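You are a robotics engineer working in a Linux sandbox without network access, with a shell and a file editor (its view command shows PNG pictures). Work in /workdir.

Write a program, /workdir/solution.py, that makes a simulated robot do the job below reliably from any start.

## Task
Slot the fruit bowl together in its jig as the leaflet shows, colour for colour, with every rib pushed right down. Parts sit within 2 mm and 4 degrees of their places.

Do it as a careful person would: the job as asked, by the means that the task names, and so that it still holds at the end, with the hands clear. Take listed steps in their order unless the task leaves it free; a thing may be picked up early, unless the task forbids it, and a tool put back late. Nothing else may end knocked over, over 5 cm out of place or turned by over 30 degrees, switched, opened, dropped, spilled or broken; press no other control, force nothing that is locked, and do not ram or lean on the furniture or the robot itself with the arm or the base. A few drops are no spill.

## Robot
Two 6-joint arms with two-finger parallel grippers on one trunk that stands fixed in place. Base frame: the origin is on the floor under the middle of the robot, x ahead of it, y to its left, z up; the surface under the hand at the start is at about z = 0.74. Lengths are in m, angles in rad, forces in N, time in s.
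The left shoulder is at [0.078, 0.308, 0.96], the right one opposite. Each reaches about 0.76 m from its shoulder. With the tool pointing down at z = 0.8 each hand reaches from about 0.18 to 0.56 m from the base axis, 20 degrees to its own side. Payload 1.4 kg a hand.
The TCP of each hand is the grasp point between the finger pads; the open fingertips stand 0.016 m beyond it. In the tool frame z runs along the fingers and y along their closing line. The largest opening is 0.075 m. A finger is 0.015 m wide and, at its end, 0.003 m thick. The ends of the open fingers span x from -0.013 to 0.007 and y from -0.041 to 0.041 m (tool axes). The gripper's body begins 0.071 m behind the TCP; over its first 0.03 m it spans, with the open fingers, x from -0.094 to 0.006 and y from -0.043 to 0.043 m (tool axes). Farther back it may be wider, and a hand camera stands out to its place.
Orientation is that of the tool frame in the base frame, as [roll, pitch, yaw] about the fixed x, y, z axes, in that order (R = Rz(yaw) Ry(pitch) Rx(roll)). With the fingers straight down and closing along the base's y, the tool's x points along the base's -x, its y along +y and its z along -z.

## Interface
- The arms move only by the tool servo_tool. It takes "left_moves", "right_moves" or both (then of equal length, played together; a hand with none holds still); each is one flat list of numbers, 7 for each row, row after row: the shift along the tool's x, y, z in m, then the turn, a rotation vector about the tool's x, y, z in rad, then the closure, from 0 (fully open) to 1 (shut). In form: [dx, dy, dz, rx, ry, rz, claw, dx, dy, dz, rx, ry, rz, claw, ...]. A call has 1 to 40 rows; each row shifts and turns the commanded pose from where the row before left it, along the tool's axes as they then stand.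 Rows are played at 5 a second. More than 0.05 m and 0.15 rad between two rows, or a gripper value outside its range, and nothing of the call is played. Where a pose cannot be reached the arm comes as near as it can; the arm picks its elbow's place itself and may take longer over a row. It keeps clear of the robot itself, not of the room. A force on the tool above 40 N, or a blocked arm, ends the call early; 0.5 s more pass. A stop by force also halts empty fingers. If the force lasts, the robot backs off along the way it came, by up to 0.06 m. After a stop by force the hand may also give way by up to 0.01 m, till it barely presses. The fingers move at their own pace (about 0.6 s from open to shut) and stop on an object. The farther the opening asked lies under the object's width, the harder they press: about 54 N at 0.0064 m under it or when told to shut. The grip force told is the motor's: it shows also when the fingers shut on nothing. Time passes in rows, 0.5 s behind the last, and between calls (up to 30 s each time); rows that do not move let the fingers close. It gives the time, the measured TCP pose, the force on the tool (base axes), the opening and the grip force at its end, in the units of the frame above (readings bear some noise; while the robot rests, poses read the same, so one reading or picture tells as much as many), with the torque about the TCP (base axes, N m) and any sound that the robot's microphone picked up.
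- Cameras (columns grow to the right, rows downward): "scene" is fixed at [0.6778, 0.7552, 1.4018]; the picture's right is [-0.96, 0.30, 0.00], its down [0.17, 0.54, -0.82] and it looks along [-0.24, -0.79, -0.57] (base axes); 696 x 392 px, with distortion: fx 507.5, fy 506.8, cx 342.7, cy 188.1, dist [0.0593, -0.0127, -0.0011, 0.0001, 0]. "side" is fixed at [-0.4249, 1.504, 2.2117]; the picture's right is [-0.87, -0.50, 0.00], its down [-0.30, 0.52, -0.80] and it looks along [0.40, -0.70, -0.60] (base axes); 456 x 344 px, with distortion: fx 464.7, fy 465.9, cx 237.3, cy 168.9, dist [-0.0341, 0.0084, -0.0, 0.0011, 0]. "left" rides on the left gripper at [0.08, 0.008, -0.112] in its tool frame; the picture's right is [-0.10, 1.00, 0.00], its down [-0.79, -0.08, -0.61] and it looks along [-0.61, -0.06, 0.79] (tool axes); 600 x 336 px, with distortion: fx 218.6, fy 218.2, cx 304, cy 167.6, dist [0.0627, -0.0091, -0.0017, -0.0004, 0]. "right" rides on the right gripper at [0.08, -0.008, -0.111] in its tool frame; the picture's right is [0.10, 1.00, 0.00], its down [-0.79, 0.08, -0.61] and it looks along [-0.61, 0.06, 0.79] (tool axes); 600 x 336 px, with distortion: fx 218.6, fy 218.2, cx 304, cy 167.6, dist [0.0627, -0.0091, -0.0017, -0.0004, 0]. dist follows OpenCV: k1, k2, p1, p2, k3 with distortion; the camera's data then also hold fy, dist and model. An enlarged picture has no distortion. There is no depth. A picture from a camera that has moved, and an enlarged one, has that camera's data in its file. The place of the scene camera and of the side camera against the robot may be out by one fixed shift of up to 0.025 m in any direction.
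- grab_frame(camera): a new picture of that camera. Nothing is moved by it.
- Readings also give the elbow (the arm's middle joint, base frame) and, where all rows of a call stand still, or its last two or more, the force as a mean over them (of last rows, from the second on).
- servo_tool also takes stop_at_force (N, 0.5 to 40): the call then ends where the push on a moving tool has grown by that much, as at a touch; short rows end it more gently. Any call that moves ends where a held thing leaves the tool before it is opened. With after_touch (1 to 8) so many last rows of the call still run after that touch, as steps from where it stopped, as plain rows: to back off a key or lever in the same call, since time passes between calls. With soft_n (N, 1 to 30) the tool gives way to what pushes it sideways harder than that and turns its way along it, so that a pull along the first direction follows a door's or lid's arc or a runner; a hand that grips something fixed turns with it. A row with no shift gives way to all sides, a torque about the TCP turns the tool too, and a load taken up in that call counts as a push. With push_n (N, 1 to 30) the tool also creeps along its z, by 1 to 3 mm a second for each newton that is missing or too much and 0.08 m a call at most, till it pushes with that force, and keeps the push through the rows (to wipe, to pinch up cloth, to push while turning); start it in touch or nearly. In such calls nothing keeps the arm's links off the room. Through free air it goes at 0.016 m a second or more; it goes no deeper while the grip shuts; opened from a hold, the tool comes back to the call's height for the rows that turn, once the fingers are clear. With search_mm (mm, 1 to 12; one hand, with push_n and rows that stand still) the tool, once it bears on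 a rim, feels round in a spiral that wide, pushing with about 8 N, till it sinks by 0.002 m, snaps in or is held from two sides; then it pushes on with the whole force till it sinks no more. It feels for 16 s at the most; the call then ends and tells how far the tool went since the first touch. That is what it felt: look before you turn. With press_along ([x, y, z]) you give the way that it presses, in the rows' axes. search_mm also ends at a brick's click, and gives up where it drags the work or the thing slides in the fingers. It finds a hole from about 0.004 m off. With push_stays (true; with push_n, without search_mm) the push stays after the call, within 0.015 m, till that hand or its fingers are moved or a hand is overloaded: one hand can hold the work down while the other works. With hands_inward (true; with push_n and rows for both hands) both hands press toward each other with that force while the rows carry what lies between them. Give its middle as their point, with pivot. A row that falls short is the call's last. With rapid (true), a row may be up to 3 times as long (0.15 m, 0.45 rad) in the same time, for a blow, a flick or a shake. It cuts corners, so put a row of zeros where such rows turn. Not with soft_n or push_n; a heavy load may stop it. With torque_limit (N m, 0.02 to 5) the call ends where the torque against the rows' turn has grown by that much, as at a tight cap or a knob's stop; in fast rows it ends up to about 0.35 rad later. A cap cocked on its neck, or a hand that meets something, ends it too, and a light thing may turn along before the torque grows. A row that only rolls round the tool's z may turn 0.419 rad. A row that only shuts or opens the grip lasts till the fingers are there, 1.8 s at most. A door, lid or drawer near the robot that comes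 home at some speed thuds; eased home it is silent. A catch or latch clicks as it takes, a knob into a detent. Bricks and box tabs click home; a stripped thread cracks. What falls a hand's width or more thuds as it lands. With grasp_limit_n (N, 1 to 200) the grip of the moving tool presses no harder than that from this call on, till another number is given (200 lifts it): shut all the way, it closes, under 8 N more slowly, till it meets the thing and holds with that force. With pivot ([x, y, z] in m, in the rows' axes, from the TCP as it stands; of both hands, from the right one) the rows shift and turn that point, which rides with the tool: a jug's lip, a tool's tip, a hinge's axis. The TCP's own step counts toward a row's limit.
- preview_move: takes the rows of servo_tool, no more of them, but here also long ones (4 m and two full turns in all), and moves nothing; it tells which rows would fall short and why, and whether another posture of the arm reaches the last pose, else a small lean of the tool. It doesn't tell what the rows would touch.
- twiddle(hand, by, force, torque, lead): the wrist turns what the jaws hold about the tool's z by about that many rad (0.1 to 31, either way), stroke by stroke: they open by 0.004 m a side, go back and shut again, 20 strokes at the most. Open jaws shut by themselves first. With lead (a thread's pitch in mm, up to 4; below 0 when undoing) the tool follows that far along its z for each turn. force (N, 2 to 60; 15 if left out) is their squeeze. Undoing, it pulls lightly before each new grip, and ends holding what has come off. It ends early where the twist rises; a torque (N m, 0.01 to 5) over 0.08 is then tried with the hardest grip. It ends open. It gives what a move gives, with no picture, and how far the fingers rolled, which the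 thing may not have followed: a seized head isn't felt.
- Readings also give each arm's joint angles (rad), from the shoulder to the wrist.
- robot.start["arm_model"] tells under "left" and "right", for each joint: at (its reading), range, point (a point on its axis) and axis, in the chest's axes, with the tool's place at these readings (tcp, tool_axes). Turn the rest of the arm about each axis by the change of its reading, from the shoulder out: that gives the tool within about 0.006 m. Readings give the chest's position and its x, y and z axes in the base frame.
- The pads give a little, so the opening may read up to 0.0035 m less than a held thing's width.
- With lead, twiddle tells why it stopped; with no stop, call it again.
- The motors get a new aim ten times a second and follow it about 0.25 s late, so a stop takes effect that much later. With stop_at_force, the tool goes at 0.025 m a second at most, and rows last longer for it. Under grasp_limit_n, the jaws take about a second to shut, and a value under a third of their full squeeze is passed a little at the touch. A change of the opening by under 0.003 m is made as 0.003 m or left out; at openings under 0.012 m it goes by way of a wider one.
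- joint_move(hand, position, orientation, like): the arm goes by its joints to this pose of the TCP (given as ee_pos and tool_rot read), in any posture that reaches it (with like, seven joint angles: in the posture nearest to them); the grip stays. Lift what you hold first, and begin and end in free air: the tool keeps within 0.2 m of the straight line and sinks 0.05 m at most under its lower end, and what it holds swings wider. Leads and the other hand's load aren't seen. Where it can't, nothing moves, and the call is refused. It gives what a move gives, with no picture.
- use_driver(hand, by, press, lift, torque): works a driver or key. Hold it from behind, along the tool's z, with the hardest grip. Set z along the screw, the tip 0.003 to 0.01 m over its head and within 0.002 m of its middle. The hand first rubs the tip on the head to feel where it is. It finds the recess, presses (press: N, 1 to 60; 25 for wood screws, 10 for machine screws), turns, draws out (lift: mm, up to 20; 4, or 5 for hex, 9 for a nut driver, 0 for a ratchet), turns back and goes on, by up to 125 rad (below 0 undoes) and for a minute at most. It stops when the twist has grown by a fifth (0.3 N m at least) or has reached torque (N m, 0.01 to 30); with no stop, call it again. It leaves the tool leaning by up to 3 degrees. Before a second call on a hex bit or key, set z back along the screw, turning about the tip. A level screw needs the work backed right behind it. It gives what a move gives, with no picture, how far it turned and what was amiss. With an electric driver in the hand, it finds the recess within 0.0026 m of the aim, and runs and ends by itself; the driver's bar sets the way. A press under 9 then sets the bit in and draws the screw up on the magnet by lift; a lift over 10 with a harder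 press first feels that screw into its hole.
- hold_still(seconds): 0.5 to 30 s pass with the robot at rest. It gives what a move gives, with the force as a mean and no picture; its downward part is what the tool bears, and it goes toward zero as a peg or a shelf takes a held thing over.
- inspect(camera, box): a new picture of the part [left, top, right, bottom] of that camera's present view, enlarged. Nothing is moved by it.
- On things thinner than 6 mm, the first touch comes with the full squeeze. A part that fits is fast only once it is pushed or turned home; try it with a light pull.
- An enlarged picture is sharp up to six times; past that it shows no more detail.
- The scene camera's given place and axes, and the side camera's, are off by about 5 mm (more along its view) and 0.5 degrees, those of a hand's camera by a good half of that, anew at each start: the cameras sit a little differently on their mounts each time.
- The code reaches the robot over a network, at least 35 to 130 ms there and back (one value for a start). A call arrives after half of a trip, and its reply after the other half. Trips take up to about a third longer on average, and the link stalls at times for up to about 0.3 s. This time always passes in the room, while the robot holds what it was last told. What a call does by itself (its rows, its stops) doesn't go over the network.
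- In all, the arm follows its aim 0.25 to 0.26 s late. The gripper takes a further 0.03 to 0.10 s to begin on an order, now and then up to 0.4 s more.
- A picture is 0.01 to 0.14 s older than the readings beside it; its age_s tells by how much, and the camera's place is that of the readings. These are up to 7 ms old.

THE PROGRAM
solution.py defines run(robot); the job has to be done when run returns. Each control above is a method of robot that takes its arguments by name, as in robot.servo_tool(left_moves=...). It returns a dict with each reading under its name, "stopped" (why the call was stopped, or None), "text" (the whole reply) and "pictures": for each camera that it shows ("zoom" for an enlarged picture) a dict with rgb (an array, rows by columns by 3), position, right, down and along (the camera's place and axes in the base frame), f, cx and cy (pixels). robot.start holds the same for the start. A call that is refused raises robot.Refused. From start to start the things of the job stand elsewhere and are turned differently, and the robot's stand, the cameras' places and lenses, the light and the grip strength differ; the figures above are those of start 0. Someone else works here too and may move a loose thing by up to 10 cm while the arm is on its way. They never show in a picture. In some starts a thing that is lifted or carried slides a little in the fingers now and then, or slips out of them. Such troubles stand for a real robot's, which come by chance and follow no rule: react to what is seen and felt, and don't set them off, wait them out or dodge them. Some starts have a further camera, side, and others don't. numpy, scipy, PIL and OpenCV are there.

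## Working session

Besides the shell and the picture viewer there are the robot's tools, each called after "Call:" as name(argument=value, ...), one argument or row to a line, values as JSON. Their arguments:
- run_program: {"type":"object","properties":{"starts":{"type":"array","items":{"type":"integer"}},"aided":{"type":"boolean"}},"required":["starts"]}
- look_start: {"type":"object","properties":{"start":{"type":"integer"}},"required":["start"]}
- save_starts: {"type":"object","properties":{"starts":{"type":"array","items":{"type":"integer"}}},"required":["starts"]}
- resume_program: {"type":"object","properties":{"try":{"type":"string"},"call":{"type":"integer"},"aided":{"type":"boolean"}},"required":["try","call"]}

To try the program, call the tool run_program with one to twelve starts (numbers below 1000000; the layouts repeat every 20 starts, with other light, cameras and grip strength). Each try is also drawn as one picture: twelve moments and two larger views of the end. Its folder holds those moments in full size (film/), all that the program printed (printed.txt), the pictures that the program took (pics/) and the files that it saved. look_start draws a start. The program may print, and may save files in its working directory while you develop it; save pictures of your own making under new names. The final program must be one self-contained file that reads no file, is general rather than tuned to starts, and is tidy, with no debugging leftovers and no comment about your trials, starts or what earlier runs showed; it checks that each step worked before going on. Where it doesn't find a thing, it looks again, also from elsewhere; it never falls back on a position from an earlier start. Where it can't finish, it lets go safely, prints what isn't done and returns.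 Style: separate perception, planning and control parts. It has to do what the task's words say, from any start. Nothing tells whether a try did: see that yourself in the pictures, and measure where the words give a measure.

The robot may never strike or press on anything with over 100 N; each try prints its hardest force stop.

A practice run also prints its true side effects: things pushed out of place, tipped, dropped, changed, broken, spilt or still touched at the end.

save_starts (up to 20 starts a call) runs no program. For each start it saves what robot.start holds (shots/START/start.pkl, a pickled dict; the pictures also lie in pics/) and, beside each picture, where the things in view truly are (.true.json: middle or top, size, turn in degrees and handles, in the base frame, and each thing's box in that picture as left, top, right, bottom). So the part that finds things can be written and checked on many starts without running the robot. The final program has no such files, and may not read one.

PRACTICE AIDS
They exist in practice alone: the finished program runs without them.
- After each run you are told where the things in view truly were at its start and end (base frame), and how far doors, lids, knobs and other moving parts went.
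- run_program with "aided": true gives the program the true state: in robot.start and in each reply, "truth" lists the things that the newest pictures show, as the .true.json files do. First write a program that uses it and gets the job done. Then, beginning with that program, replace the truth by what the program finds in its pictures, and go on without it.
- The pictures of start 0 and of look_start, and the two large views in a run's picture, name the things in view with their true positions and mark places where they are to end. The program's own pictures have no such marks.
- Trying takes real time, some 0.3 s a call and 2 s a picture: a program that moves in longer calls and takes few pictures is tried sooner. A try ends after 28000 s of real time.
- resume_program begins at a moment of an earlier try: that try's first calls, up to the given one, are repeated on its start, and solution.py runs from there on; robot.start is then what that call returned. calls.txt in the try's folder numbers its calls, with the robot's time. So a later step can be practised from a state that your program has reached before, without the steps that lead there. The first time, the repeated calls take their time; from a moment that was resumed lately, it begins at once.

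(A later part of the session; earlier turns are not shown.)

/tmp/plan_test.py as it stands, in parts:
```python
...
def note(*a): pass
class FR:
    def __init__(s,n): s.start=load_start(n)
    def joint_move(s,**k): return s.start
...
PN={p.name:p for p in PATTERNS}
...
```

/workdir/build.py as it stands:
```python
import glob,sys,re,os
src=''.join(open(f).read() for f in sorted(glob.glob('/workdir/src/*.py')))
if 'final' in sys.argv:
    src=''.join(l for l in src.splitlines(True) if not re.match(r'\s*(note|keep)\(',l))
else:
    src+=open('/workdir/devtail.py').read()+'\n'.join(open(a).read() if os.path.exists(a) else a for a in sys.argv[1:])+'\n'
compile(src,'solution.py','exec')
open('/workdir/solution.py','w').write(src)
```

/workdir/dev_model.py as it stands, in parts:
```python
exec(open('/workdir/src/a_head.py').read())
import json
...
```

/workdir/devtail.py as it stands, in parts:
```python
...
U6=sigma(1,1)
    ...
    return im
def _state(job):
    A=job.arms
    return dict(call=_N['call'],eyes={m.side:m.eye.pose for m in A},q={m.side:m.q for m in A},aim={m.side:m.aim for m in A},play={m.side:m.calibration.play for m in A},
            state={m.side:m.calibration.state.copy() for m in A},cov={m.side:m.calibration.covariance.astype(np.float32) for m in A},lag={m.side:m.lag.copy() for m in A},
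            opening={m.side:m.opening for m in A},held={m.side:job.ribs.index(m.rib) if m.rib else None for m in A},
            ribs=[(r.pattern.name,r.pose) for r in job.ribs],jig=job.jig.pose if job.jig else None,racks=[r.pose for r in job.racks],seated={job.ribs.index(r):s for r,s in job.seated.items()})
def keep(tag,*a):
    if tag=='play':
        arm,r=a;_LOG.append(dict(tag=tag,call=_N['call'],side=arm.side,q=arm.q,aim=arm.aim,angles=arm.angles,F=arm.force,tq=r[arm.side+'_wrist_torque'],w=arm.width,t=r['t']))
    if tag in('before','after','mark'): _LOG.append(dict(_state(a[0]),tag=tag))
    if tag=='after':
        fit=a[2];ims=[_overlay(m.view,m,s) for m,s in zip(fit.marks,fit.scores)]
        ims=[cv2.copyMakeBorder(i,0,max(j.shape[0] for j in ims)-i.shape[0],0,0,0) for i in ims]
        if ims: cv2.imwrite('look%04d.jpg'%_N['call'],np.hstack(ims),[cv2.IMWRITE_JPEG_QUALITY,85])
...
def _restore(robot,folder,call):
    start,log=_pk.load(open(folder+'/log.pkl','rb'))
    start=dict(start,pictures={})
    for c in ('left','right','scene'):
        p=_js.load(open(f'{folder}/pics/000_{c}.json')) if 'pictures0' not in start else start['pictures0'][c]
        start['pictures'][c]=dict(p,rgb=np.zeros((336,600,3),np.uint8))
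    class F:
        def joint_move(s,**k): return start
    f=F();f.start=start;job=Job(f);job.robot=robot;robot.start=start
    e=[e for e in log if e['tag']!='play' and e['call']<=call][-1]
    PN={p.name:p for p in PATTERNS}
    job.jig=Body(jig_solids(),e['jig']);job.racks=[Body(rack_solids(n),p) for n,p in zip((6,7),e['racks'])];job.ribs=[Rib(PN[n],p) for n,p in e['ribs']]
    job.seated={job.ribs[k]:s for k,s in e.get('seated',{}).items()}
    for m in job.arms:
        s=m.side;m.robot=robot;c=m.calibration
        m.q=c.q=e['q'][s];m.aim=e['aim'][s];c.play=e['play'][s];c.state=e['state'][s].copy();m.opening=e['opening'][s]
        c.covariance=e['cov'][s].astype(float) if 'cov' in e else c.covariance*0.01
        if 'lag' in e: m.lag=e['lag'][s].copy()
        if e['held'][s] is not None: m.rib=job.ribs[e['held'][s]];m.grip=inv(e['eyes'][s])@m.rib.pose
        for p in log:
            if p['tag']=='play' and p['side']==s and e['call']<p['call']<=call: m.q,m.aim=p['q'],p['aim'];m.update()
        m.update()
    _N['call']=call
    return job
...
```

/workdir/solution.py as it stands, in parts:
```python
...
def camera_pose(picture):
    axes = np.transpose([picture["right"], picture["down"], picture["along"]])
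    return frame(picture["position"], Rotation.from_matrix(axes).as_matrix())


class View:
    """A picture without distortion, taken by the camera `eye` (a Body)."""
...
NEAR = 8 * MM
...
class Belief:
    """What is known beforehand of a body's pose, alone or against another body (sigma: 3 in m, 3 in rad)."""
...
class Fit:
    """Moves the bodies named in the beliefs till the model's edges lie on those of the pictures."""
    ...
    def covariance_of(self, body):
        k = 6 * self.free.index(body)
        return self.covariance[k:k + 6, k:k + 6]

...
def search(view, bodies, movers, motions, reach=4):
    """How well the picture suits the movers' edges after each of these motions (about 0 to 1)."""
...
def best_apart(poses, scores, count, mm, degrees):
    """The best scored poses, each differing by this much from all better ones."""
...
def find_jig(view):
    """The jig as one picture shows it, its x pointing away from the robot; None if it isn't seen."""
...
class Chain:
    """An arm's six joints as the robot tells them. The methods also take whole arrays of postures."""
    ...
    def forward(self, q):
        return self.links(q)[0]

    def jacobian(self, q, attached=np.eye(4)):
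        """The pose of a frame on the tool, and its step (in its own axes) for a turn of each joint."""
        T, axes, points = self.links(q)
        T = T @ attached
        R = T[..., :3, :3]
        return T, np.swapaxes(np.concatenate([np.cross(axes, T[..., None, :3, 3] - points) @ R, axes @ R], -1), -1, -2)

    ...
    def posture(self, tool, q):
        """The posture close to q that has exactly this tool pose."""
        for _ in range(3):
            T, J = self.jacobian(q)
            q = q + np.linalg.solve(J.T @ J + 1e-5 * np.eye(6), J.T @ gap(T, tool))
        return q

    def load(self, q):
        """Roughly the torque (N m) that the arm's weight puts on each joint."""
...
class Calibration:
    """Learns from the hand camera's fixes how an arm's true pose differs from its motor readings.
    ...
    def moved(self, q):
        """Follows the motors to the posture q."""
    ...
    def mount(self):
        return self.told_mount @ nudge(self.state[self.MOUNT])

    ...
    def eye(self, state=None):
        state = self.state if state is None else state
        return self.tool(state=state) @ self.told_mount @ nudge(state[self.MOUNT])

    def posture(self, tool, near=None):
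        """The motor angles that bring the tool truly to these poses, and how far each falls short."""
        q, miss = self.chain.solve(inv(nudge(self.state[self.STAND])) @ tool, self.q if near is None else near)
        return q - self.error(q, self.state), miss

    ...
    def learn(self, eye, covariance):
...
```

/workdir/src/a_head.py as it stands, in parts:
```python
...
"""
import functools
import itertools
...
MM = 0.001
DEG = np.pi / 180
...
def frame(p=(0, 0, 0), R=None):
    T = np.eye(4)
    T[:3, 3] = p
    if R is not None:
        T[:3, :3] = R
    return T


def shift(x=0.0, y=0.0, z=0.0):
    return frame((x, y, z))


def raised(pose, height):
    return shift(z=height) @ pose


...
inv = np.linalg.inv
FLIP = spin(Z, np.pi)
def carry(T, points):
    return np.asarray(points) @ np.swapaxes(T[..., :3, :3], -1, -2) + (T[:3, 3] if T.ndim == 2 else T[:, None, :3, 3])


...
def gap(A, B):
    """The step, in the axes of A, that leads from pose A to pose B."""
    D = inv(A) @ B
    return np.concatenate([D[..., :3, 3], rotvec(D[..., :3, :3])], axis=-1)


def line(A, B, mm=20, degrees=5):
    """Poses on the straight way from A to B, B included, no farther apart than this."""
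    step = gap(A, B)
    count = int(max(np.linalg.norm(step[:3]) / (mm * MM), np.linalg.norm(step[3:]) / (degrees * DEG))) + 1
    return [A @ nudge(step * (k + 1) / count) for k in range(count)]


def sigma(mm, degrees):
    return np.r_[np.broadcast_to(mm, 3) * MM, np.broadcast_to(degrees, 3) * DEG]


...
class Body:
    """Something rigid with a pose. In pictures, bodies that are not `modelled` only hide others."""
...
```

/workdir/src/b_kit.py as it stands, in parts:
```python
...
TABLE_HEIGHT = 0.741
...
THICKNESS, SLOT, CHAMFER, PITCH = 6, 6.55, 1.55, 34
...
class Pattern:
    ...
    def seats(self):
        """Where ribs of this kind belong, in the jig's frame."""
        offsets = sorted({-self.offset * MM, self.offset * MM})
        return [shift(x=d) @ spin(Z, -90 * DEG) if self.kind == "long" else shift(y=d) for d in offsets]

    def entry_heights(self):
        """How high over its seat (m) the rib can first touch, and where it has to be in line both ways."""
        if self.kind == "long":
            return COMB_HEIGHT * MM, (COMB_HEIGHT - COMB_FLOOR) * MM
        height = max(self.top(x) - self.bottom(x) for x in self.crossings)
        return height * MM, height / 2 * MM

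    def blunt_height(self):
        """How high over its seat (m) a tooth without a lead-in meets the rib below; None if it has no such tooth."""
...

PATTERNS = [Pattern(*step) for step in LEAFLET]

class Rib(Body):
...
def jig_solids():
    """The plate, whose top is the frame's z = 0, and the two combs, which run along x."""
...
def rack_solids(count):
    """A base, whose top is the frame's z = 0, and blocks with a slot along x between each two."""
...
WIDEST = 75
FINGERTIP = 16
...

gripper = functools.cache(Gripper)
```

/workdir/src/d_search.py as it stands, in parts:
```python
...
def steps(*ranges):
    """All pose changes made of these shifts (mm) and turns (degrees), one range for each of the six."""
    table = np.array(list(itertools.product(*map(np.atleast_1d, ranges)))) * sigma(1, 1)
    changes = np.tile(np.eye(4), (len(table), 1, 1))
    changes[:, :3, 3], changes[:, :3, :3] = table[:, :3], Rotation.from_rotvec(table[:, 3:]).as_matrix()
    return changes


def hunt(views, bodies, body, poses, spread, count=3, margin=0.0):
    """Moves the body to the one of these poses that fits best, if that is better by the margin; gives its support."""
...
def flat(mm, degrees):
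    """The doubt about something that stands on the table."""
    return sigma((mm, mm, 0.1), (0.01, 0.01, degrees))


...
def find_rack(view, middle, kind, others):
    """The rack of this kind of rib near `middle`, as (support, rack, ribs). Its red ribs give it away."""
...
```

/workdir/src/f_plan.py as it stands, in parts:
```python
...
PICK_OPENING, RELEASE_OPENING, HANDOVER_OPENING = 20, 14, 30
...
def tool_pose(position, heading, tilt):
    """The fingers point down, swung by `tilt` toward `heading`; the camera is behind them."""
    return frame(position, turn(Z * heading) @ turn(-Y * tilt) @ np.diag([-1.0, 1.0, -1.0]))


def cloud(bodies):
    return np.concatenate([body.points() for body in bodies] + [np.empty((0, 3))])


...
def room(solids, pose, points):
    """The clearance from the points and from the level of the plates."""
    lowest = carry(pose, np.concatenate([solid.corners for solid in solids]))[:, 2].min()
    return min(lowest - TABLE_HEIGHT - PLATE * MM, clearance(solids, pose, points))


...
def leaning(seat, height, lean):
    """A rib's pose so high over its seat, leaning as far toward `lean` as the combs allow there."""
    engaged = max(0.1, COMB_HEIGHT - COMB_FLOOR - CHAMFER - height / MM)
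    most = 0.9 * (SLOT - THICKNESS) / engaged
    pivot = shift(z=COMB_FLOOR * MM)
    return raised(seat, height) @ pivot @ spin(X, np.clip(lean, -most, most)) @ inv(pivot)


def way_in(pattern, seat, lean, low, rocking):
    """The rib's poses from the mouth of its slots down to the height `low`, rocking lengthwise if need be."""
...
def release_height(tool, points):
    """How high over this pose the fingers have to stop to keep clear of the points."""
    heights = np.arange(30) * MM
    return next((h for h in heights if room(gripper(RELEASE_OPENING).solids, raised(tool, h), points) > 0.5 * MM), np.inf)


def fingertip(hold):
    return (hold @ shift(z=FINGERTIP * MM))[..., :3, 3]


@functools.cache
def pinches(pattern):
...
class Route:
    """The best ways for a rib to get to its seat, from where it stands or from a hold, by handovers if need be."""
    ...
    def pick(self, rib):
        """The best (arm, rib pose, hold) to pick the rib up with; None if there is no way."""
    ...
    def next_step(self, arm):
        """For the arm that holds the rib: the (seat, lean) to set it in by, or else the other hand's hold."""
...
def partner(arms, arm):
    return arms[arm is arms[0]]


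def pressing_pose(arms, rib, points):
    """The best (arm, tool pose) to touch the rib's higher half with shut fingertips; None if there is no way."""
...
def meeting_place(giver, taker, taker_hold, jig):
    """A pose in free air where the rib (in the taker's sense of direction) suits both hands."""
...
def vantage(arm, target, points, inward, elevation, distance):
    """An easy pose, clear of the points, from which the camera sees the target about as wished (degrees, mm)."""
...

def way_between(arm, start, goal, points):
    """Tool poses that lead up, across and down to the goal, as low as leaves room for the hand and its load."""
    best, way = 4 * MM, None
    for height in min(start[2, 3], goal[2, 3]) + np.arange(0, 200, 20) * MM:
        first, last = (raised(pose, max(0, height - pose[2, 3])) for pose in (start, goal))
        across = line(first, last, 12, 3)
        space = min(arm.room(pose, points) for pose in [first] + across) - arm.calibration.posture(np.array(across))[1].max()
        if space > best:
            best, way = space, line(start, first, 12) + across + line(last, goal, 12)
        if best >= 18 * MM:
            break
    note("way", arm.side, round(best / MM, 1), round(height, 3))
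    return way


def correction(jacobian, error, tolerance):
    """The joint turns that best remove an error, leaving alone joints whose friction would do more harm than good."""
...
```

```bash
cd /workdir && cat > src/e_scene.py <<'E'
class Hand:
    """Where one gripper, its camera and the rib in it are thought to be."""

    def __init__(self, start, side):
        self.side, self.outward = side, 1 if side == "left" else -1
        self.chain = Chain(start, side)
        self.read(start)
        self.camera = start["pictures"][side]
        self.calibration = Calibration(self.chain, inv(self.chain.forward(self.q)) @ camera_pose(self.camera), self.q)
        self.eye, self.body = Body(), Body(modelled=False)
        self.opening = WIDEST
        self.rib = self.grip = None
        self.update()

    def read(self, reply):
        self.reading = reply[f"{self.side}_ee_pos"], reply[f"{self.side}_tool_rot"]
        self.angles = reply[f"{self.side}_joint angles"]
        self.width, self.force = reply[f"{self.side}_width"] / MM, np.array(reply[f"{self.side}_ft_force"])
        tool = frame(self.reading[0], Rotation.from_euler("xyz", self.reading[1]).as_matrix())
        self.q = self.chain.posture(tool, np.array(self.angles)[self.chain.used])

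    def update(self):
        """Puts the camera, the gripper and its load where the joints now say."""
        self.calibration.moved(self.q)
        self.eye.pose = self.calibration.eye()
        self.follow_eye()
        if self.rib:
            self.rib.pose = self.eye.pose @ self.grip

    def follow_eye(self):
        self.body.pose = self.eye.pose @ inv(self.calibration.mount())
        self.body.solids = gripper(max(self.opening, THICKNESS if self.rib else 0)).solids

    def hold(self):
        """The tool's pose in the frame of the rib that it holds."""
        return inv(self.calibration.mount() @ self.grip)


# ======================================================================================
# Perception: keeping track of the scene
# ======================================================================================

SLIDING, STEADY = sigma((3, 1, 3), (0.8, 3, 0.8)), sigma((0.3, 1, 0.3), (0.8, 0.2, 0.8))
SEATED = sigma((0.6, 0.6, 2.5), (1.2, 1, 0.3))


def face_on(rib, views):
    """Those of the views that show the rib's face and not just its edge."""
    eyes = [carry(inv(rib.pose), view.eye.pose[:3, 3]) for view in views]
    return [view for view, eye in zip(views, eyes) if abs(eye[1]) > 0.3 * np.linalg.norm(eye)]


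def offset(rib, seat):
    """The step from a seat to the rib, whichever way round that stands."""
    return gap(seat if seat[:3, 0] @ rib.pose[:3, 0] > 0 else seat @ FLIP, rib.pose)


def is_home(rib, seat):
    error = np.abs(offset(rib, seat))
    return (error < sigma(1.5, (3.6, 1, 1))).all() and error[2] + error[4] * 0.1 < 1.7 * MM


class Scene:
    """What is known of the jig, the racks and the ribs. The jig's place anchors all the rest."""

    def __init__(self, hands):
        self.hands = hands
        self.jig, self.racks, self.ribs, self.seats = None, {}, [], {}

    def things(self, but=None):
        return [body for body in [self.jig, *self.racks.values(), *self.ribs] if body is not but]

    def bodies(self):
        return self.things() + [hand.body for hand in self.hands]

    def orient(self, hand, view):
        """Finds a hand's camera against the things known, even if it is some degrees off; says if that worked."""
        told, known = hand.eye.pose, self.things(hand.rib)
        motions = told @ steps(0, 0, 0, range(-10, 11), range(-10, 11), range(-6, 7, 2)) @ inv(told)
        found = []
        for hand.eye.pose in best_apart(inv(motions) @ told, search(view, self.bodies(), known, motions, 3), 4, 1, 2.5):
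            fit = Fit([view], known + [hand.body], [Belief(hand.eye, sigma(20, 4))], (8, 6, 4, 3), hand.follow_eye)
            found.append((fit.support(*known), hand.eye.pose, fit.covariance_of(hand.eye)))
        support, pose, covariance = max(found, key=lambda entry: entry[0])
        note("orient", hand.side, np.array([entry[0] for entry in found]), gap(told, pose) / U6)
        if support > 0.62:
            hand.calibration.learn(pose, covariance)
        hand.update()
        return support > 0.62

    def fit(self, hands, views, loose, loaded):
        beliefs = [Belief(body, spread) for body, spread in loose]
        for hand in hands:
            doubt = np.maximum(2 * hand.calibration.doubt(), sigma(1.5, 0.4))
            beliefs.append(Belief(hand.eye, sigma(5, 1.2) if loaded and hand.rib else doubt))
            if hand.rib:
                spread = SLIDING if face_on(hand.rib, views) else STEADY
                beliefs.append(Belief(hand.rib, spread, hand.eye, frame(fingertip(hand.hold()))))
        return Fit(views, self.bodies(), beliefs, (10, 6, 4, 3), lambda: [hand.follow_eye() for hand in hands])

    def fix(self, hands, views, loose=(), loaded=False):
        """Fixes these hands' cameras, a held rib and the loose (body, doubt) pairs in their views.

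        Gives the fit, or None if the pictures don't show what is expected. A `loaded` hand is
        bent by what it presses on, so nothing is learnt of its joints.
        """
        keep("before", self)
        holder = next((hand for hand in hands if hand.rib), None)
        rib = holder and holder.rib
        fit = self.fit(hands, views, loose, loaded)
        lost = [(hand, view) for hand, view in zip(hands, views) if fit.support(*self.things(rib), eye=hand.eye) < 0.4]
        sides = face_on(rib, views) if rib else []
        if lost or any(fit.support(rib, eye=view.eye) < 0.55 for view in sides):
            if not all(self.orient(hand, view) for hand, view in lost):
                return None
            if sides:
                pinch = frame(fingertip(holder.hold()))
                slides = steps(range(-36, 37, 3), 0, range(-21, 16, 3), 0, range(-24, 25, 2), 0)
                if hunt(sides, self.bodies(), rib, rib.pose @ pinch @ slides @ inv(pinch), SLIDING, margin=0.08) < 0.3:
                    return None
                note(" slid", gap(holder.eye.pose @ holder.grip, rib.pose) / U6)
                holder.grip = inv(holder.eye.pose) @ rib.pose
            for hand in hands:
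                hand.update()
            fit = self.fit(hands, views, loose, loaded)
        keep("after", self, views, fit)
        for hand in hands:
            note(" eye", hand.side, gap(hand.calibration.eye(), hand.eye.pose) / U6, "sup %.2f" % fit.support(*self.things(rib), eye=hand.eye))
            if hand.rib:
                note(" grip", gap(hand.eye.pose @ hand.grip, rib.pose) / U6, "sup", np.array([fit.support(rib, eye=a.eye) for a in hands]), "doubt", fit.doubt(rib) / U6)
                hand.grip = inv(hand.eye.pose) @ rib.pose
            if not (loaded and hand.rib):
                hand.calibration.learn(hand.eye.pose, fit.covariance_of(hand.eye))
                hand.update()
        return fit

    def add_rack(self, view, middle):
        """Looks for a rack not yet found, with its ribs, near this point of the table."""
        found = [find_rack(view, middle, kind, self.bodies()) + (kind,) for kind in KINDS]
        support, rack, ribs, kind = max(found, key=lambda entry: entry[0])
        if support > 0.55 and kind not in self.racks:
            self.racks[kind] = rack
            self.ribs += ribs

    def strays(self, views):
        """Checks the ribs that were set in; gives for each that isn't home how well its pose is borne out."""
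        for rib, seat in self.seats.items():
            rib.pose = seat
        fit = self.fix(self.hands, views, [(rib, SEATED) for rib in self.seats])
        if fit is None:
            return None
        strays = {}
        for rib, seat in self.seats.items():
            support = fit.support(rib)
            if support < 0.5:
                lifts = steps(0, 0, range(0, 46, 3), 0, np.arange(-9, 10, 1.5), 0)
                support = hunt(views, self.bodies(), rib, seat @ lifts, SEATED, margin=0.12)
            if support < 0.3 or not is_home(rib, seat):
                strays[rib] = support
                note("STRAY", rib.pattern.name, offset(rib, seat) / U6, "%.2f" % support)
        note("CHECK", list(self.seats)[-1].pattern.name, offset(list(self.seats)[-1], list(self.seats.values())[-1]) / U6, "sup", np.array([fit.support(rib) for rib in self.seats]).round(2) * 100, "z", np.array([offset(*e)[2] for e in self.seats.items()]) / MM)
        return strays


E
cat > src/g_control.py <<'E'
# ======================================================================================
# Control: one arm
# ======================================================================================

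class Trouble(Exception):
    """A step did not work."""


class Arm(Hand):
    """Moves one hand to true poses, making up for the friction in its soft joints."""

    LAG = np.array([4.5, 15, 9, 7, 9, 7]) * 1e-3

    def __init__(self, robot, side):
        super().__init__(robot.start, side)
        self.robot = robot
        self.lag = np.array([-self.LAG, self.LAG])
        self.take_aim()

    def take_aim(self):
        """Makes the commanded pose a known one: the pose that the hand has."""
        self.aim = self.q
        with contextlib.suppress(self.robot.Refused):
            self.read(self.robot.joint_move(hand=self.side, position=list(self.reading[0]),
                                            orientation=list(self.reading[1]), like=list(self.angles)))
        self.update()

    def play(self, aims):
        """Commands these postures, one a row."""
        poses = [self.chain.forward(self.aim)]
        for pose in self.chain.forward(np.array(aims)):
            poses += line(poses[-1], pose, 45, 8)
        poses = np.array(poses)
        rows = np.c_[gap(poses[:-1], poses[1:]), np.full(len(poses) - 1, 1 - self.opening / WIDEST)]
        for part in np.array_split(rows, (len(rows) + 39) // 40):
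            reply = self.robot.servo_tool(**{f"{self.side}_moves": part.ravel().tolist()})
            self.read(reply)
            if reply["stopped"]:
                break
        self.aim = aims[-1]
        self.update()
        keep("play", self, reply)
        if reply["stopped"]:
            self.take_aim()
        if self.rib and self.width < THICKNESS / 2:
            rib, self.rib = self.rib, None
            raise Trouble(f"the {rib.pattern.name} slipped out of the {self.side} hand")
        if reply["stopped"]:
            raise Trouble(f"the {self.side} arm stopped: {reply['stopped']}")

    def set_opening(self, opening):
        self.opening = opening
        self.play([self.aim] * 2)

    def move(self, tools, speed=25, free=True):
        """Goes through these true tool poses, gently at both ends, at up to `speed` mm a row."""
        path = np.r_[[self.q], self.calibration.posture(np.array(tools))[0]]
        poses = self.chain.forward(path)
        length = np.r_[0, np.cumsum(np.linalg.norm(gap(poses[:-1], poses[1:]) * (1, 1, 1, 0.2, 0.2, 0.2), axis=1))]
        pace = np.linspace(0, 1, int(1.5 * length[-1] / (speed * MM)) + 3)
        stations = length[-1] * pace ** 2 * (3 - 2 * pace)
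        path = np.transpose([np.interp(stations, length, angles) for angles in path.T])
        sense, aims = np.zeros(6), []
        for before, q in zip(path, path[1:]):
            sense = np.clip(sense + (q - before) / 0.0015, -1, 1)
            aims.append(q + np.abs(sense) * self.lag[(sense > 0).astype(int), range(6)])
            self.calibration.moved(before)
        self.play(aims)
        if free:
            self.learn_lag(np.where(np.abs(sense) == 1, sense, 0))

    def move_straight(self, tool, speed=12, free=True):
        self.move(line(self.body.pose, tool, 5), speed, free)

    def rise(self, height):
        self.move_straight(raised(self.body.pose, height), 15, free=False)

    def learn_lag(self, sense):
        for joint in np.flatnonzero(sense):
            way = int(sense[joint] > 0)
            seen = np.clip(sense[joint] * (self.aim - self.q)[joint], 0, 2.2 * self.LAG[joint])
            self.lag[way, joint] += 0.3 * (sense[joint] * seen - self.lag[way, joint])

    def settle(self, goal, tolerance, tries):
        """Brings the held rib, or else the tool, toward a pose close by, till it is within the tolerance."""
        attached = inv(self.hold()) if self.rib else np.eye(4)
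        for _ in range(tries):
            error = gap(self.body.pose @ attached, goal)
            note("  settle", self.side, error / U6)
            if (np.abs(error) < tolerance).all():
                return
            turns = correction(self.chain.jacobian(self.q, attached)[1], error, tolerance)
            sense = np.where(np.abs(turns) > 4e-4, np.sign(turns), 0)
            play = self.calibration.play + sense * self.calibration.BACKLASH
            lead = np.clip(sense * (self.aim - self.q), np.abs(self.lag[(sense > 0).astype(int), range(6)]), 3 * self.LAG)
            aim = np.where(sense == 0, (self.q + self.aim) / 2, self.q + turns + play + sense * lead)
            self.play([(aim + self.aim) / 2, aim])

    def view(self, focus=None):
        """A picture of the hand's camera, enlarged round the points `focus` if they are given."""
        if focus is None:
            picture = self.robot.grab_frame(camera=self.side)["pictures"][self.side]
        else:
            size = np.array(self.camera["rgb"].shape[1::-1])
            seen = carry(inv(self.eye.pose), focus)
            pixels = seen[:, :2] / np.maximum(seen[:, 2:], NEAR) * self.camera["f"] + (self.camera["cx"], self.camera["cy"])
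            span = size * np.clip(((pixels.max(0) - pixels.min(0) + 16) / size).max(), 0.25, 0.9)
            low = np.clip((pixels.max(0) + pixels.min(0) - span) / 2, 0, size - span)
            box = np.r_[low, low + span].round().astype(int).tolist()
            picture = self.robot.inspect(camera=self.side, box=box)["pictures"]["zoom"]
        self.q = self.chain.posture(camera_pose(picture) @ inv(self.calibration.told_mount), self.q)
        self.update()
        return View(picture, self.eye, picture["f"] / self.camera["f"])


E
cat > src/h_job.py <<'E'
# ======================================================================================
# Control: the job
# ======================================================================================

class Job:
    # Where a hand looks at the jig from: heading inward and elevation (degrees), distance (mm).
    WATCH, STAND_BACK = (52, 36, 350), (65, 42, 470)

    def __init__(self, robot):
        self.robot = robot
        self.arms = [Arm(robot, "left"), Arm(robot, "right")]
        self.scene = Scene(self.arms)

    # ---- moving about and looking ----

    def obstacles(self, arm):
        return cloud(self.scene.things(arm.rib) + [partner(self.arms, arm).body])

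    def travel(self, arm, goal):
        way = None if goal is None else way_between(arm, goal, self.obstacles(arm))
        if way is None:
            raise Trouble(f"the {arm.side} hand has no free way")
        arm.move(way)

    def face(self, arm, viewpoint, target=None):
        """Takes an empty hand to where its camera sees the target, or else the jig."""
        arm.opening = WIDEST
        target = self.scene.jig.pose[:3, 3] if target is None else target
        self.travel(arm, vantage(arm, target, self.obstacles(arm), *viewpoint))

    def look(self, arms, loose=(), focus=None, loaded=False):
        """Takes pictures with these hands and brings the scene up to date; gives the views."""
        views = [arm.view(None if arm.rib else focus) for arm in arms]
        if self.scene.fix(arms, views, loose, loaded) is None:
            raise Trouble("the pictures don't show what was expected")
        return views

    def bowl_focus(self, *extra):
        combs = np.concatenate([comb.corners for comb in self.scene.jig.solids[1:]])
        return np.concatenate([carry(self.scene.jig.pose, combs), *extra])

    # ---- the survey ----

    def jig_sightings(self):
        """Gives the jig as one camera after another shows it, with the hands moved about in between."""
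        for spot, inward in ((None, 0), ((0.18, 0.48, 1.0), 0), ((0.28, 0.27, 1.0), 40)):
            for arm in self.arms if spot else []:
                position = np.multiply(spot, (1, arm.outward, 1))
                arm.move(line(arm.body.pose, tool_pose(position, -inward * arm.outward * DEG, inward / 3 * DEG)))
            for camera in [name for name in ("scene", "side") if name in self.robot.start["pictures"]]:
                picture = self.robot.grab_frame(camera=camera)["pictures"][camera]
                yield find_jig(View(picture, Body(pose=camera_pose(picture))), sigma(12, 0.6))
            for arm in self.arms if inward else []:
                yield find_jig(arm.view(), sigma(10, 3))

    def calibrate(self, arm):
        """Looks at the jig from several sides; says if it was seen where it is thought to be."""
        seen = 0
        for viewpoint in ((55, 55, 420), (75, 45, 380), (45, 38, 400)):
            self.face(arm, viewpoint)
            seen += self.scene.orient(arm, arm.view())
        return seen >= 2

    def survey(self):
        scene = self.scene
        for scene.jig in filter(None, self.jig_sightings()):
            if all(self.calibrate(arm) for arm in self.arms):
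                break
        else:
            raise Trouble("the jig was not found")
        for (aside, inward), arm in itertools.product(((250, 0), (280, 20), (190, -15), (380, 0)), self.arms):
            if len(scene.racks) < len(KINDS):
                target = scene.jig.pose[:3, 3] + np.array([-15, aside * arm.outward, 0]) * MM
                with contextlib.suppress(Trouble):
                    self.face(arm, (inward, 55, 380), target)
                    scene.add_rack(*self.look([arm]), target)
        if len(scene.racks) < len(KINDS):
            raise Trouble("the racks of ribs were not found")
        for arm in self.arms:
            self.face(arm, (25, 45, 400), scene.jig.pose[:3, 3] + Y * arm.outward * 90 * MM)
        self.look(self.arms, [(rack, flat(1.5, 0.3)) for rack in scene.racks.values()]
                  + [(rib, sigma((3, 1, 0.2), (1.5, 0.2, 0.4))) for rib in scene.ribs])

    # ---- handling a rib ----

    def close_in(self, arm, rib, hold, lookers):
        """Lowers the open fingers over the rib to the hold and shuts them on it."""
        for height in (24 * MM, 0):
            goal = raised(rib.pose @ hold, height)
            arm.move_straight(goal)
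            arm.settle(goal, sigma((1.5, 1.2, 1.5), 1.2), 4)
            self.look(lookers)
        hold = inv(rib.pose) @ arm.body.pose
        note("grasp", arm.side, gap(goal, arm.body.pose) / U6)
        arm.set_opening(0)
        note("width", arm.width)
        if not THICKNESS / 2 < arm.width < THICKNESS + 2:
            raise Trouble(f"the {arm.side} hand missed the {rib.pattern.name}")
        if hold[0, 0] > 0:
            rib.pose, hold = rib.pose @ FLIP, FLIP @ hold
        hold = tool_pose(hold[:3, 3] * (1, 0, 1), 0, np.arctan2(hold[0, 2], -hold[2, 2]))
        partner(self.arms, arm).rib = None
        arm.rib, arm.grip = rib, inv(hold @ arm.calibration.mount())
        arm.update()

    def pick_up(self, rib, route):
        choice = route.pick(rib)
        if choice is None:
            raise Trouble(f"the {rib.pattern.name} can't be taken hold of")
        arm, rib.pose, hold = choice
        note("PICK", rib.pattern.name, arm.side, fingertip(hold) / MM)
        self.face(partner(self.arms, arm), self.STAND_BACK)
        arm.opening = PICK_OPENING
        self.travel(arm, raised(rib.pose @ hold, 45 * MM))
        expected, doubt = rib.pose, sigma((1, 1, 0.3), (2, 0.3, 0.7))
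        views = self.look([arm], [(rib, doubt)])
        support = hunt(views, self.scene.bodies(), rib, rib.pose @ steps(range(-100, 101, 4), 0, 0, 0, 0, 0), doubt, 1, 0.15)
        if support < 0.3 or np.linalg.norm(gap(expected, rib.pose)[:3]) > 8 * MM:
            raise Trouble(f"the {rib.pattern.name} is not where it was")
        self.close_in(arm, rib, hold, [arm])
        arm.rise(30 * MM)
        return arm

    def hand_over(self, giver, taker, hold):
        rib, place = giver.rib, meeting_place(giver, taker, hold, self.scene.jig)
        note("HAND OVER", taker.side, fingertip(hold) / MM)
        if place is None:
            raise Trouble("the hands can't meet")
        self.face(taker, self.STAND_BACK)
        self.travel(giver, place @ FLIP @ giver.hold())
        self.face(taker, (40, 30, 330), rib.pose[:3, 3] + Y * taker.outward * 20 * MM - Z * 20 * MM)
        self.look(self.arms)
        taker.opening = HANDOVER_OPENING
        self.travel(taker, raised(rib.pose @ FLIP @ hold, 45 * MM))
        self.look(self.arms)
        self.close_in(taker, rib, FLIP @ hold, self.arms)
        giver.set_opening(HANDOVER_OPENING)
        giver.rise(40 * MM)
        self.face(giver, self.STAND_BACK)

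    def align(self, arm, goal, focus):
        """Brings the held rib to a pose close by, as both cameras show it."""
        tolerance = sigma((0.7, 0.6, 2.5), (1.2, 0.8, 0.3))
        for _ in range(4):
            self.look(self.arms, focus=focus)
            error = gap(arm.rib.pose, goal)
            note(" align", error / U6)
            if (np.abs(error) < 1.3 * tolerance).all():
                return
            arm.settle(goal, tolerance, 3)

    def set_in(self, arm, seat, lean):
        """Lowers the held rib into its slots and lets go once it is seen to be in."""
        rib, points = arm.rib, cloud(self.scene.things(arm.rib))
        first, gate = rib.pattern.entry_heights()
        focus = self.bowl_focus(rib.points(seat), rib.points(raised(seat, first)))
        note("SET IN lean", lean / DEG, arm.calibration.posture(leaning(seat, gate, lean) @ arm.hold())[0] * 100)
        self.travel(arm, leaning(seat, first + 25 * MM, lean) @ arm.hold())
        self.face(partner(self.arms, arm), self.WATCH)
        self.look(self.arms, focus=focus)
        for attempt in range(4):
            for height in (first + 4 * MM, gate + 4 * MM)[attempt % 2:]:
                arm.move_straight(leaning(seat, height, lean) @ arm.hold(), 8, free=attempt == 0)
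                self.align(arm, leaning(seat, height, lean), focus)
            low = max(release_height(seat @ arm.hold(), points), 3 * MM if lean else 0)
            if low > 0.55 * gate:
                raise Trouble(f"the fingers are in the way of the {rib.pattern.name}")
            way = way_in(rib.pattern, seat, lean, low, rocking=attempt > 0)
            arm.move([pose @ arm.hold() for pose in way], 2 if attempt or rib.pattern.blunt_height() else 4, free=False)
            self.look(self.arms, focus=focus, loaded=True)
            error = gap(seat, rib.pose)
            note("down", attempt, "low", round(low / MM), error / U6, "F", arm.force)
            if error[2] + 0.05 * abs(error[4]) < 0.6 * gate:
                arm.rib = None
                arm.play([(arm.aim + arm.q) / 2])
                arm.set_opening(RELEASE_OPENING)
                arm.rise(35 * MM)
                return
        raise Trouble(f"the {rib.pattern.name} does not go into its slots")

    def bring(self, rib, seat):
        """Takes the rib from where it is, in a hand or not, to its seat."""
        route = Route(self.arms, rib.pattern, seat, cloud(self.scene.things(rib)))
        arm = next((arm for arm in self.arms if arm.rib), None) or self.pick_up(rib, route)
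        for _ in range(3):
            entry, hold = route.next_step(arm)
            if entry:
                self.set_in(arm, *entry)
                self.scene.seats[rib] = entry[0]
                return
            if hold is None:
                break
            self.hand_over(arm, partner(self.arms, arm), hold)
            arm = partner(self.arms, arm)
        raise Trouble(f"no hold on the {rib.pattern.name} reaches its seat")

    def press(self, rib):
        """Pushes a rib that stands proud down with shut fingertips."""
        choice = pressing_pose(self.arms, rib, cloud(self.scene.things(rib)))
        if choice is None:
            raise Trouble(f"the {rib.pattern.name} can't be pressed")
        arm, tool = choice
        touch = carry(inv(rib.pose), fingertip(tool))
        depth = min(fingertip(tool)[2] - self.scene.seats[rib][2, 3] - touch[2], 15 * MM) + 12 * MM
        note("PRESS", rib.pattern.name, arm.side, touch / MM, depth / MM)
        self.face(partner(self.arms, arm), self.STAND_BACK)
        arm.opening = 0
        self.travel(arm, raised(tool, 30 * MM))
        arm.move_straight(raised(tool, 8 * MM))
        for _ in range(2):
            self.look([arm])
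            arm.settle(raised(tool, 8 * MM), sigma((2, 0.8, 2), 1.5), 3)
        arm.move_straight(raised(tool, -depth), 3, free=False)
        arm.move_straight(raised(tool, 30 * MM), 8, free=False)
        self.face(partner(self.arms, arm), self.WATCH)

    def check_bowl(self):
        """Sees that the ribs set in so far are right down, pressing if need be; gives those that aren't."""
        for presses_left in (2, 1, 0):
            focus = self.bowl_focus(*(rib.points(seat) for rib, seat in self.scene.seats.items()))
            strays = self.scene.strays([arm.view(focus) for arm in self.arms])
            if strays is None:
                raise Trouble("the bowl is not seen")
            proud = [rib for rib, support in strays.items()
                     if support > 0.3 and offset(rib, self.scene.seats[rib])[2] < 0.9 * rib.pattern.entry_heights()[1]]
            if not proud or not presses_left:
                return list(strays)
            self.press(proud[0])

    # ---- when something goes wrong ----

    def get_clear(self):
        """Lifts both hands off whatever they are at; an empty one first opens a little."""
        for arm in sorted(self.arms, key=lambda arm: arm.rib is not None):
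            with contextlib.suppress(Trouble):
                if not arm.rib and arm.opening < RELEASE_OPENING:
                    arm.set_opening(RELEASE_OPENING)
                if travel_room(arm, arm.body.pose, cloud(self.scene.things())) < 20 * MM or arm.rib:
                    arm.rise(np.clip(TABLE_HEIGHT + 170 * MM - arm.body.pose[2, 3], 10 * MM, 70 * MM))
                if not arm.rib:
                    self.face(arm, self.STAND_BACK)

    def find_again(self, rib):
        for arm in self.arms:
            for viewpoint in ((20, 55, 380), (60, 45, 380)):
                self.face(arm, viewpoint, (rib.pose[:3, 3] * (1, 1, 0) + Z * TABLE_HEIGHT + self.scene.jig.pose[:3, 3]) / 2)
                self.look([arm])
        raise RuntimeError("lost")

    def fit_rib(self, pattern, seat):
        scene = self.scene
        rib = next(rib for rib in scene.ribs if rib.pattern is pattern and rib not in scene.seats)
        for _ in range(5):
            keep("mark", scene)
            try:
                if rib not in scene.seats:
                    self.bring(rib, seat)
                if rib not in self.check_bowl():
                    return
                del scene.seats[rib]
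                raise Trouble(f"the {pattern.name} is not right down")
            except Trouble as trouble:
                print(f"Trying again: {trouble}.")
                note("TROUBLE", trouble)
                self.get_clear()
                if rib not in scene.seats and not any(arm.rib for arm in self.arms):
                    self.find_again(rib)
        raise Trouble(f"the {pattern.name} could not be fitted")

    def assemble(self):
        self.survey()
        for pattern in PATTERNS:
            for seat in pattern.seats():
                self.fit_rib(pattern, self.scene.jig.pose @ seat)
        for arm in self.arms:
            self.face(arm, self.WATCH)
        print("strays:", [rib.pattern.name for rib in self.check_bowl()])
        for arm in self.arms:
            self.face(arm, self.STAND_BACK)


def run(robot):
    Job(robot).assemble()
E
python3 - <<'E'
def sub(f,a,b,n=1):
    s=open(f).read();assert s.count(a)>=1,(f,a);open(f,'w').write(s.replace(a,b,n))
sub('src/a_head.py','import functools','import contextlib\nimport functools')
sub('src/b_kit.py','PATTERNS = [','KINDS = ("long", "short")\nPATTERNS = [')
sub('src/f_plan.py','''def way_between(arm, start, goal, points):
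    """Tool poses that lead up, across and down to the goal, as low as leaves room for the hand and its load."""
    best, way = 4 * MM, None
''','''def travel_room(arm, tool, points):
    """The room round the hand and the rib in it, if it were at this pose."""
    space = room(arm.body.solids, tool, points)
    return min(space, room([arm.rib.pattern.hull], tool @ inv(arm.hold()), points)) if arm.rib else space


def way_between(arm, goal, points):
    """Tool poses that lead up, across and down to the goal, as low as leaves room for the hand and its load."""
    start, best, way = arm.body.pose, 4 * MM, None
''')
sub('src/f_plan.py','''        space = min(arm.room(pose, points) for pose in [first] + across) - arm.calibration.posture(np.array(across))[1].max()
''','''        shortfall = arm.calibration.posture(np.array(across))[1].max()
        space = min(travel_room(arm, pose, points) for pose in [first] + across) - shortfall
''')
sub('src/f_plan.py','''def fingertip(hold):
    return (hold @ shift(z=FINGERTIP * MM))[..., :3, 3]


''','')
sub('src/b_kit.py','''gripper = functools.cache(Gripper)
''','''gripper = functools.cache(Gripper)


def fingertip(tool):
    return (tool @ shift(z=FINGERTIP * MM))[..., :3, 3]

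''')
s=open('devtail.py').read()
s=s.replace('''def _state(job):
    A=job.arms''','''def _state(job):
    A=job.hands''').replace("racks=[r.pose for r in job.racks],seated={job.ribs.index(r):s for r,s in job.seated.items()})","racks={k:r.pose for k,r in job.racks.items()},seated={job.ribs.index(r):s for r,s in job.seats.items()})")
s=s.replace('''    job.jig=Body(jig_solids(),e['jig']);job.racks=[Body(rack_solids(n),p) for n,p in zip((6,7),e['racks'])];job.ribs=[Rib(PN[n],p) for n,p in e['ribs']]
    job.seated={job.ribs[k]:s for k,s in e.get('seated',{}).items()}''','''    S=job.scene;R=e['racks'] if isinstance(e['racks'],dict) else dict(zip(KINDS,e['racks']))
    S.jig=Body(jig_solids(),e['jig']);S.racks={k:Body(rack_solids(6 if k=='long' else 7),p) for k,p in R.items()};S.ribs=[Rib(PN[n],p) for n,p in e['ribs']]
    S.seats={S.ribs[k]:s for k,s in e.get('seated',{}).items()}''').replace("m.rib=job.ribs[e['held'][s]]","m.rib=S.ribs[e['held'][s]]")
s=s.replace("    class F:\n","    class F:\n        Refused=robot.Refused\n")
s=s.replace("if p['tag']=='play' and p['side']==s and e['call']<p['call']<=call: m.q,m.aim=p['q'],p['aim'];m.update()","if p['tag']=='play' and p['side']==s and e['call']<p['call']<=call: m.q,m.aim,m.opening=p['q'],p['aim'],p.get('opening',m.opening);m.update()")
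s=s.replace("w=arm.width,","w=arm.width,opening=arm.opening,")
open('devtail.py','w').write(s)
E
sed -i 's/^class FR:/class FR:\n    Refused=KeyError/' /tmp/plan_test.py; python3 build.py && python3 -m pyflakes solution.py 2>&1 | head
```

```text
python3.13: No module named pyflakes
```

Call:
run_program(
  starts=[41],
)

```text
start 41: the program ran to its end; ended at 874 s after 659 calls; force stops 0; side effects: none; picture: runs/014_start41/film.png
truly, at the start (base frame, m): long maple rib middle [0.558, 0.153, 0.785], turned -6.0 degrees; long padauk rib middle [0.568, 0.248, 0.785], turned -6.0 degrees; long walnut rib middle [0.551, 0.089, 0.785], turned -6.0 degrees; long walnut rib middle [0.561, 0.185, 0.785], turned -6.0 degrees; long padauk rib middle [0.555, 0.121, 0.785], turned -6.0 degrees; long maple rib middle [0.565, 0.217, 0.785], turned -6.0 degrees; short maple rib middle [0.499, -0.406, 0.785], turned -6.0 degrees; short oak rib middle [0.509, -0.31, 0.784], turned -6.0 degrees; short padauk rib middle [0.493, -0.47, 0.784], turned -6.0 degrees; short walnut rib middle [0.506, -0.342, 0.784], turned -6.0 degrees; short padauk rib middle [0.513, -0.279, 0.784], turned -6.0 degrees; short oak rib middle [0.496, -0.438, 0.784], turned -6.0 degrees; short maple rib middle [0.503, -0.374, 0.785], turned -6.0 degrees
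truly, at the end (base frame, m): long maple rib middle [0.616, -0.104, 0.785], turned -96.0 degrees; long padauk rib middle [0.481, -0.089, 0.785], turned -96.0 degrees; long walnut rib middle [0.549, -0.097, 0.785], turned -96.0 degrees; long walnut rib middle [0.515, -0.093, 0.785], turned -96.0 degrees; long padauk rib middle [0.583, -0.1, 0.785], turned -96.0 degrees; long maple rib middle [0.447, -0.086, 0.785], turned -96.0 degrees; short maple rib middle [0.522, -0.196, 0.785], turned -6.0 degrees; short oak rib middle [0.539, -0.027, 0.784], turned -6.0 degrees; short padauk rib middle [0.529, -0.128, 0.784], turned -6.0 degrees; short walnut rib middle [0.532, -0.095, 0.784], turned -6.0 degrees; short padauk rib middle [0.536, -0.061, 0.784], turned -6.0 degrees; short oak rib middle [0.525, -0.162, 0.784], turned -6.0 degrees; short maple rib middle [0.542, 0.007, 0.785], turned -6.0 degrees; bowl leaflet middle [0.783, -0.152, 0.873], turned -95.0 degrees
strays: []
```

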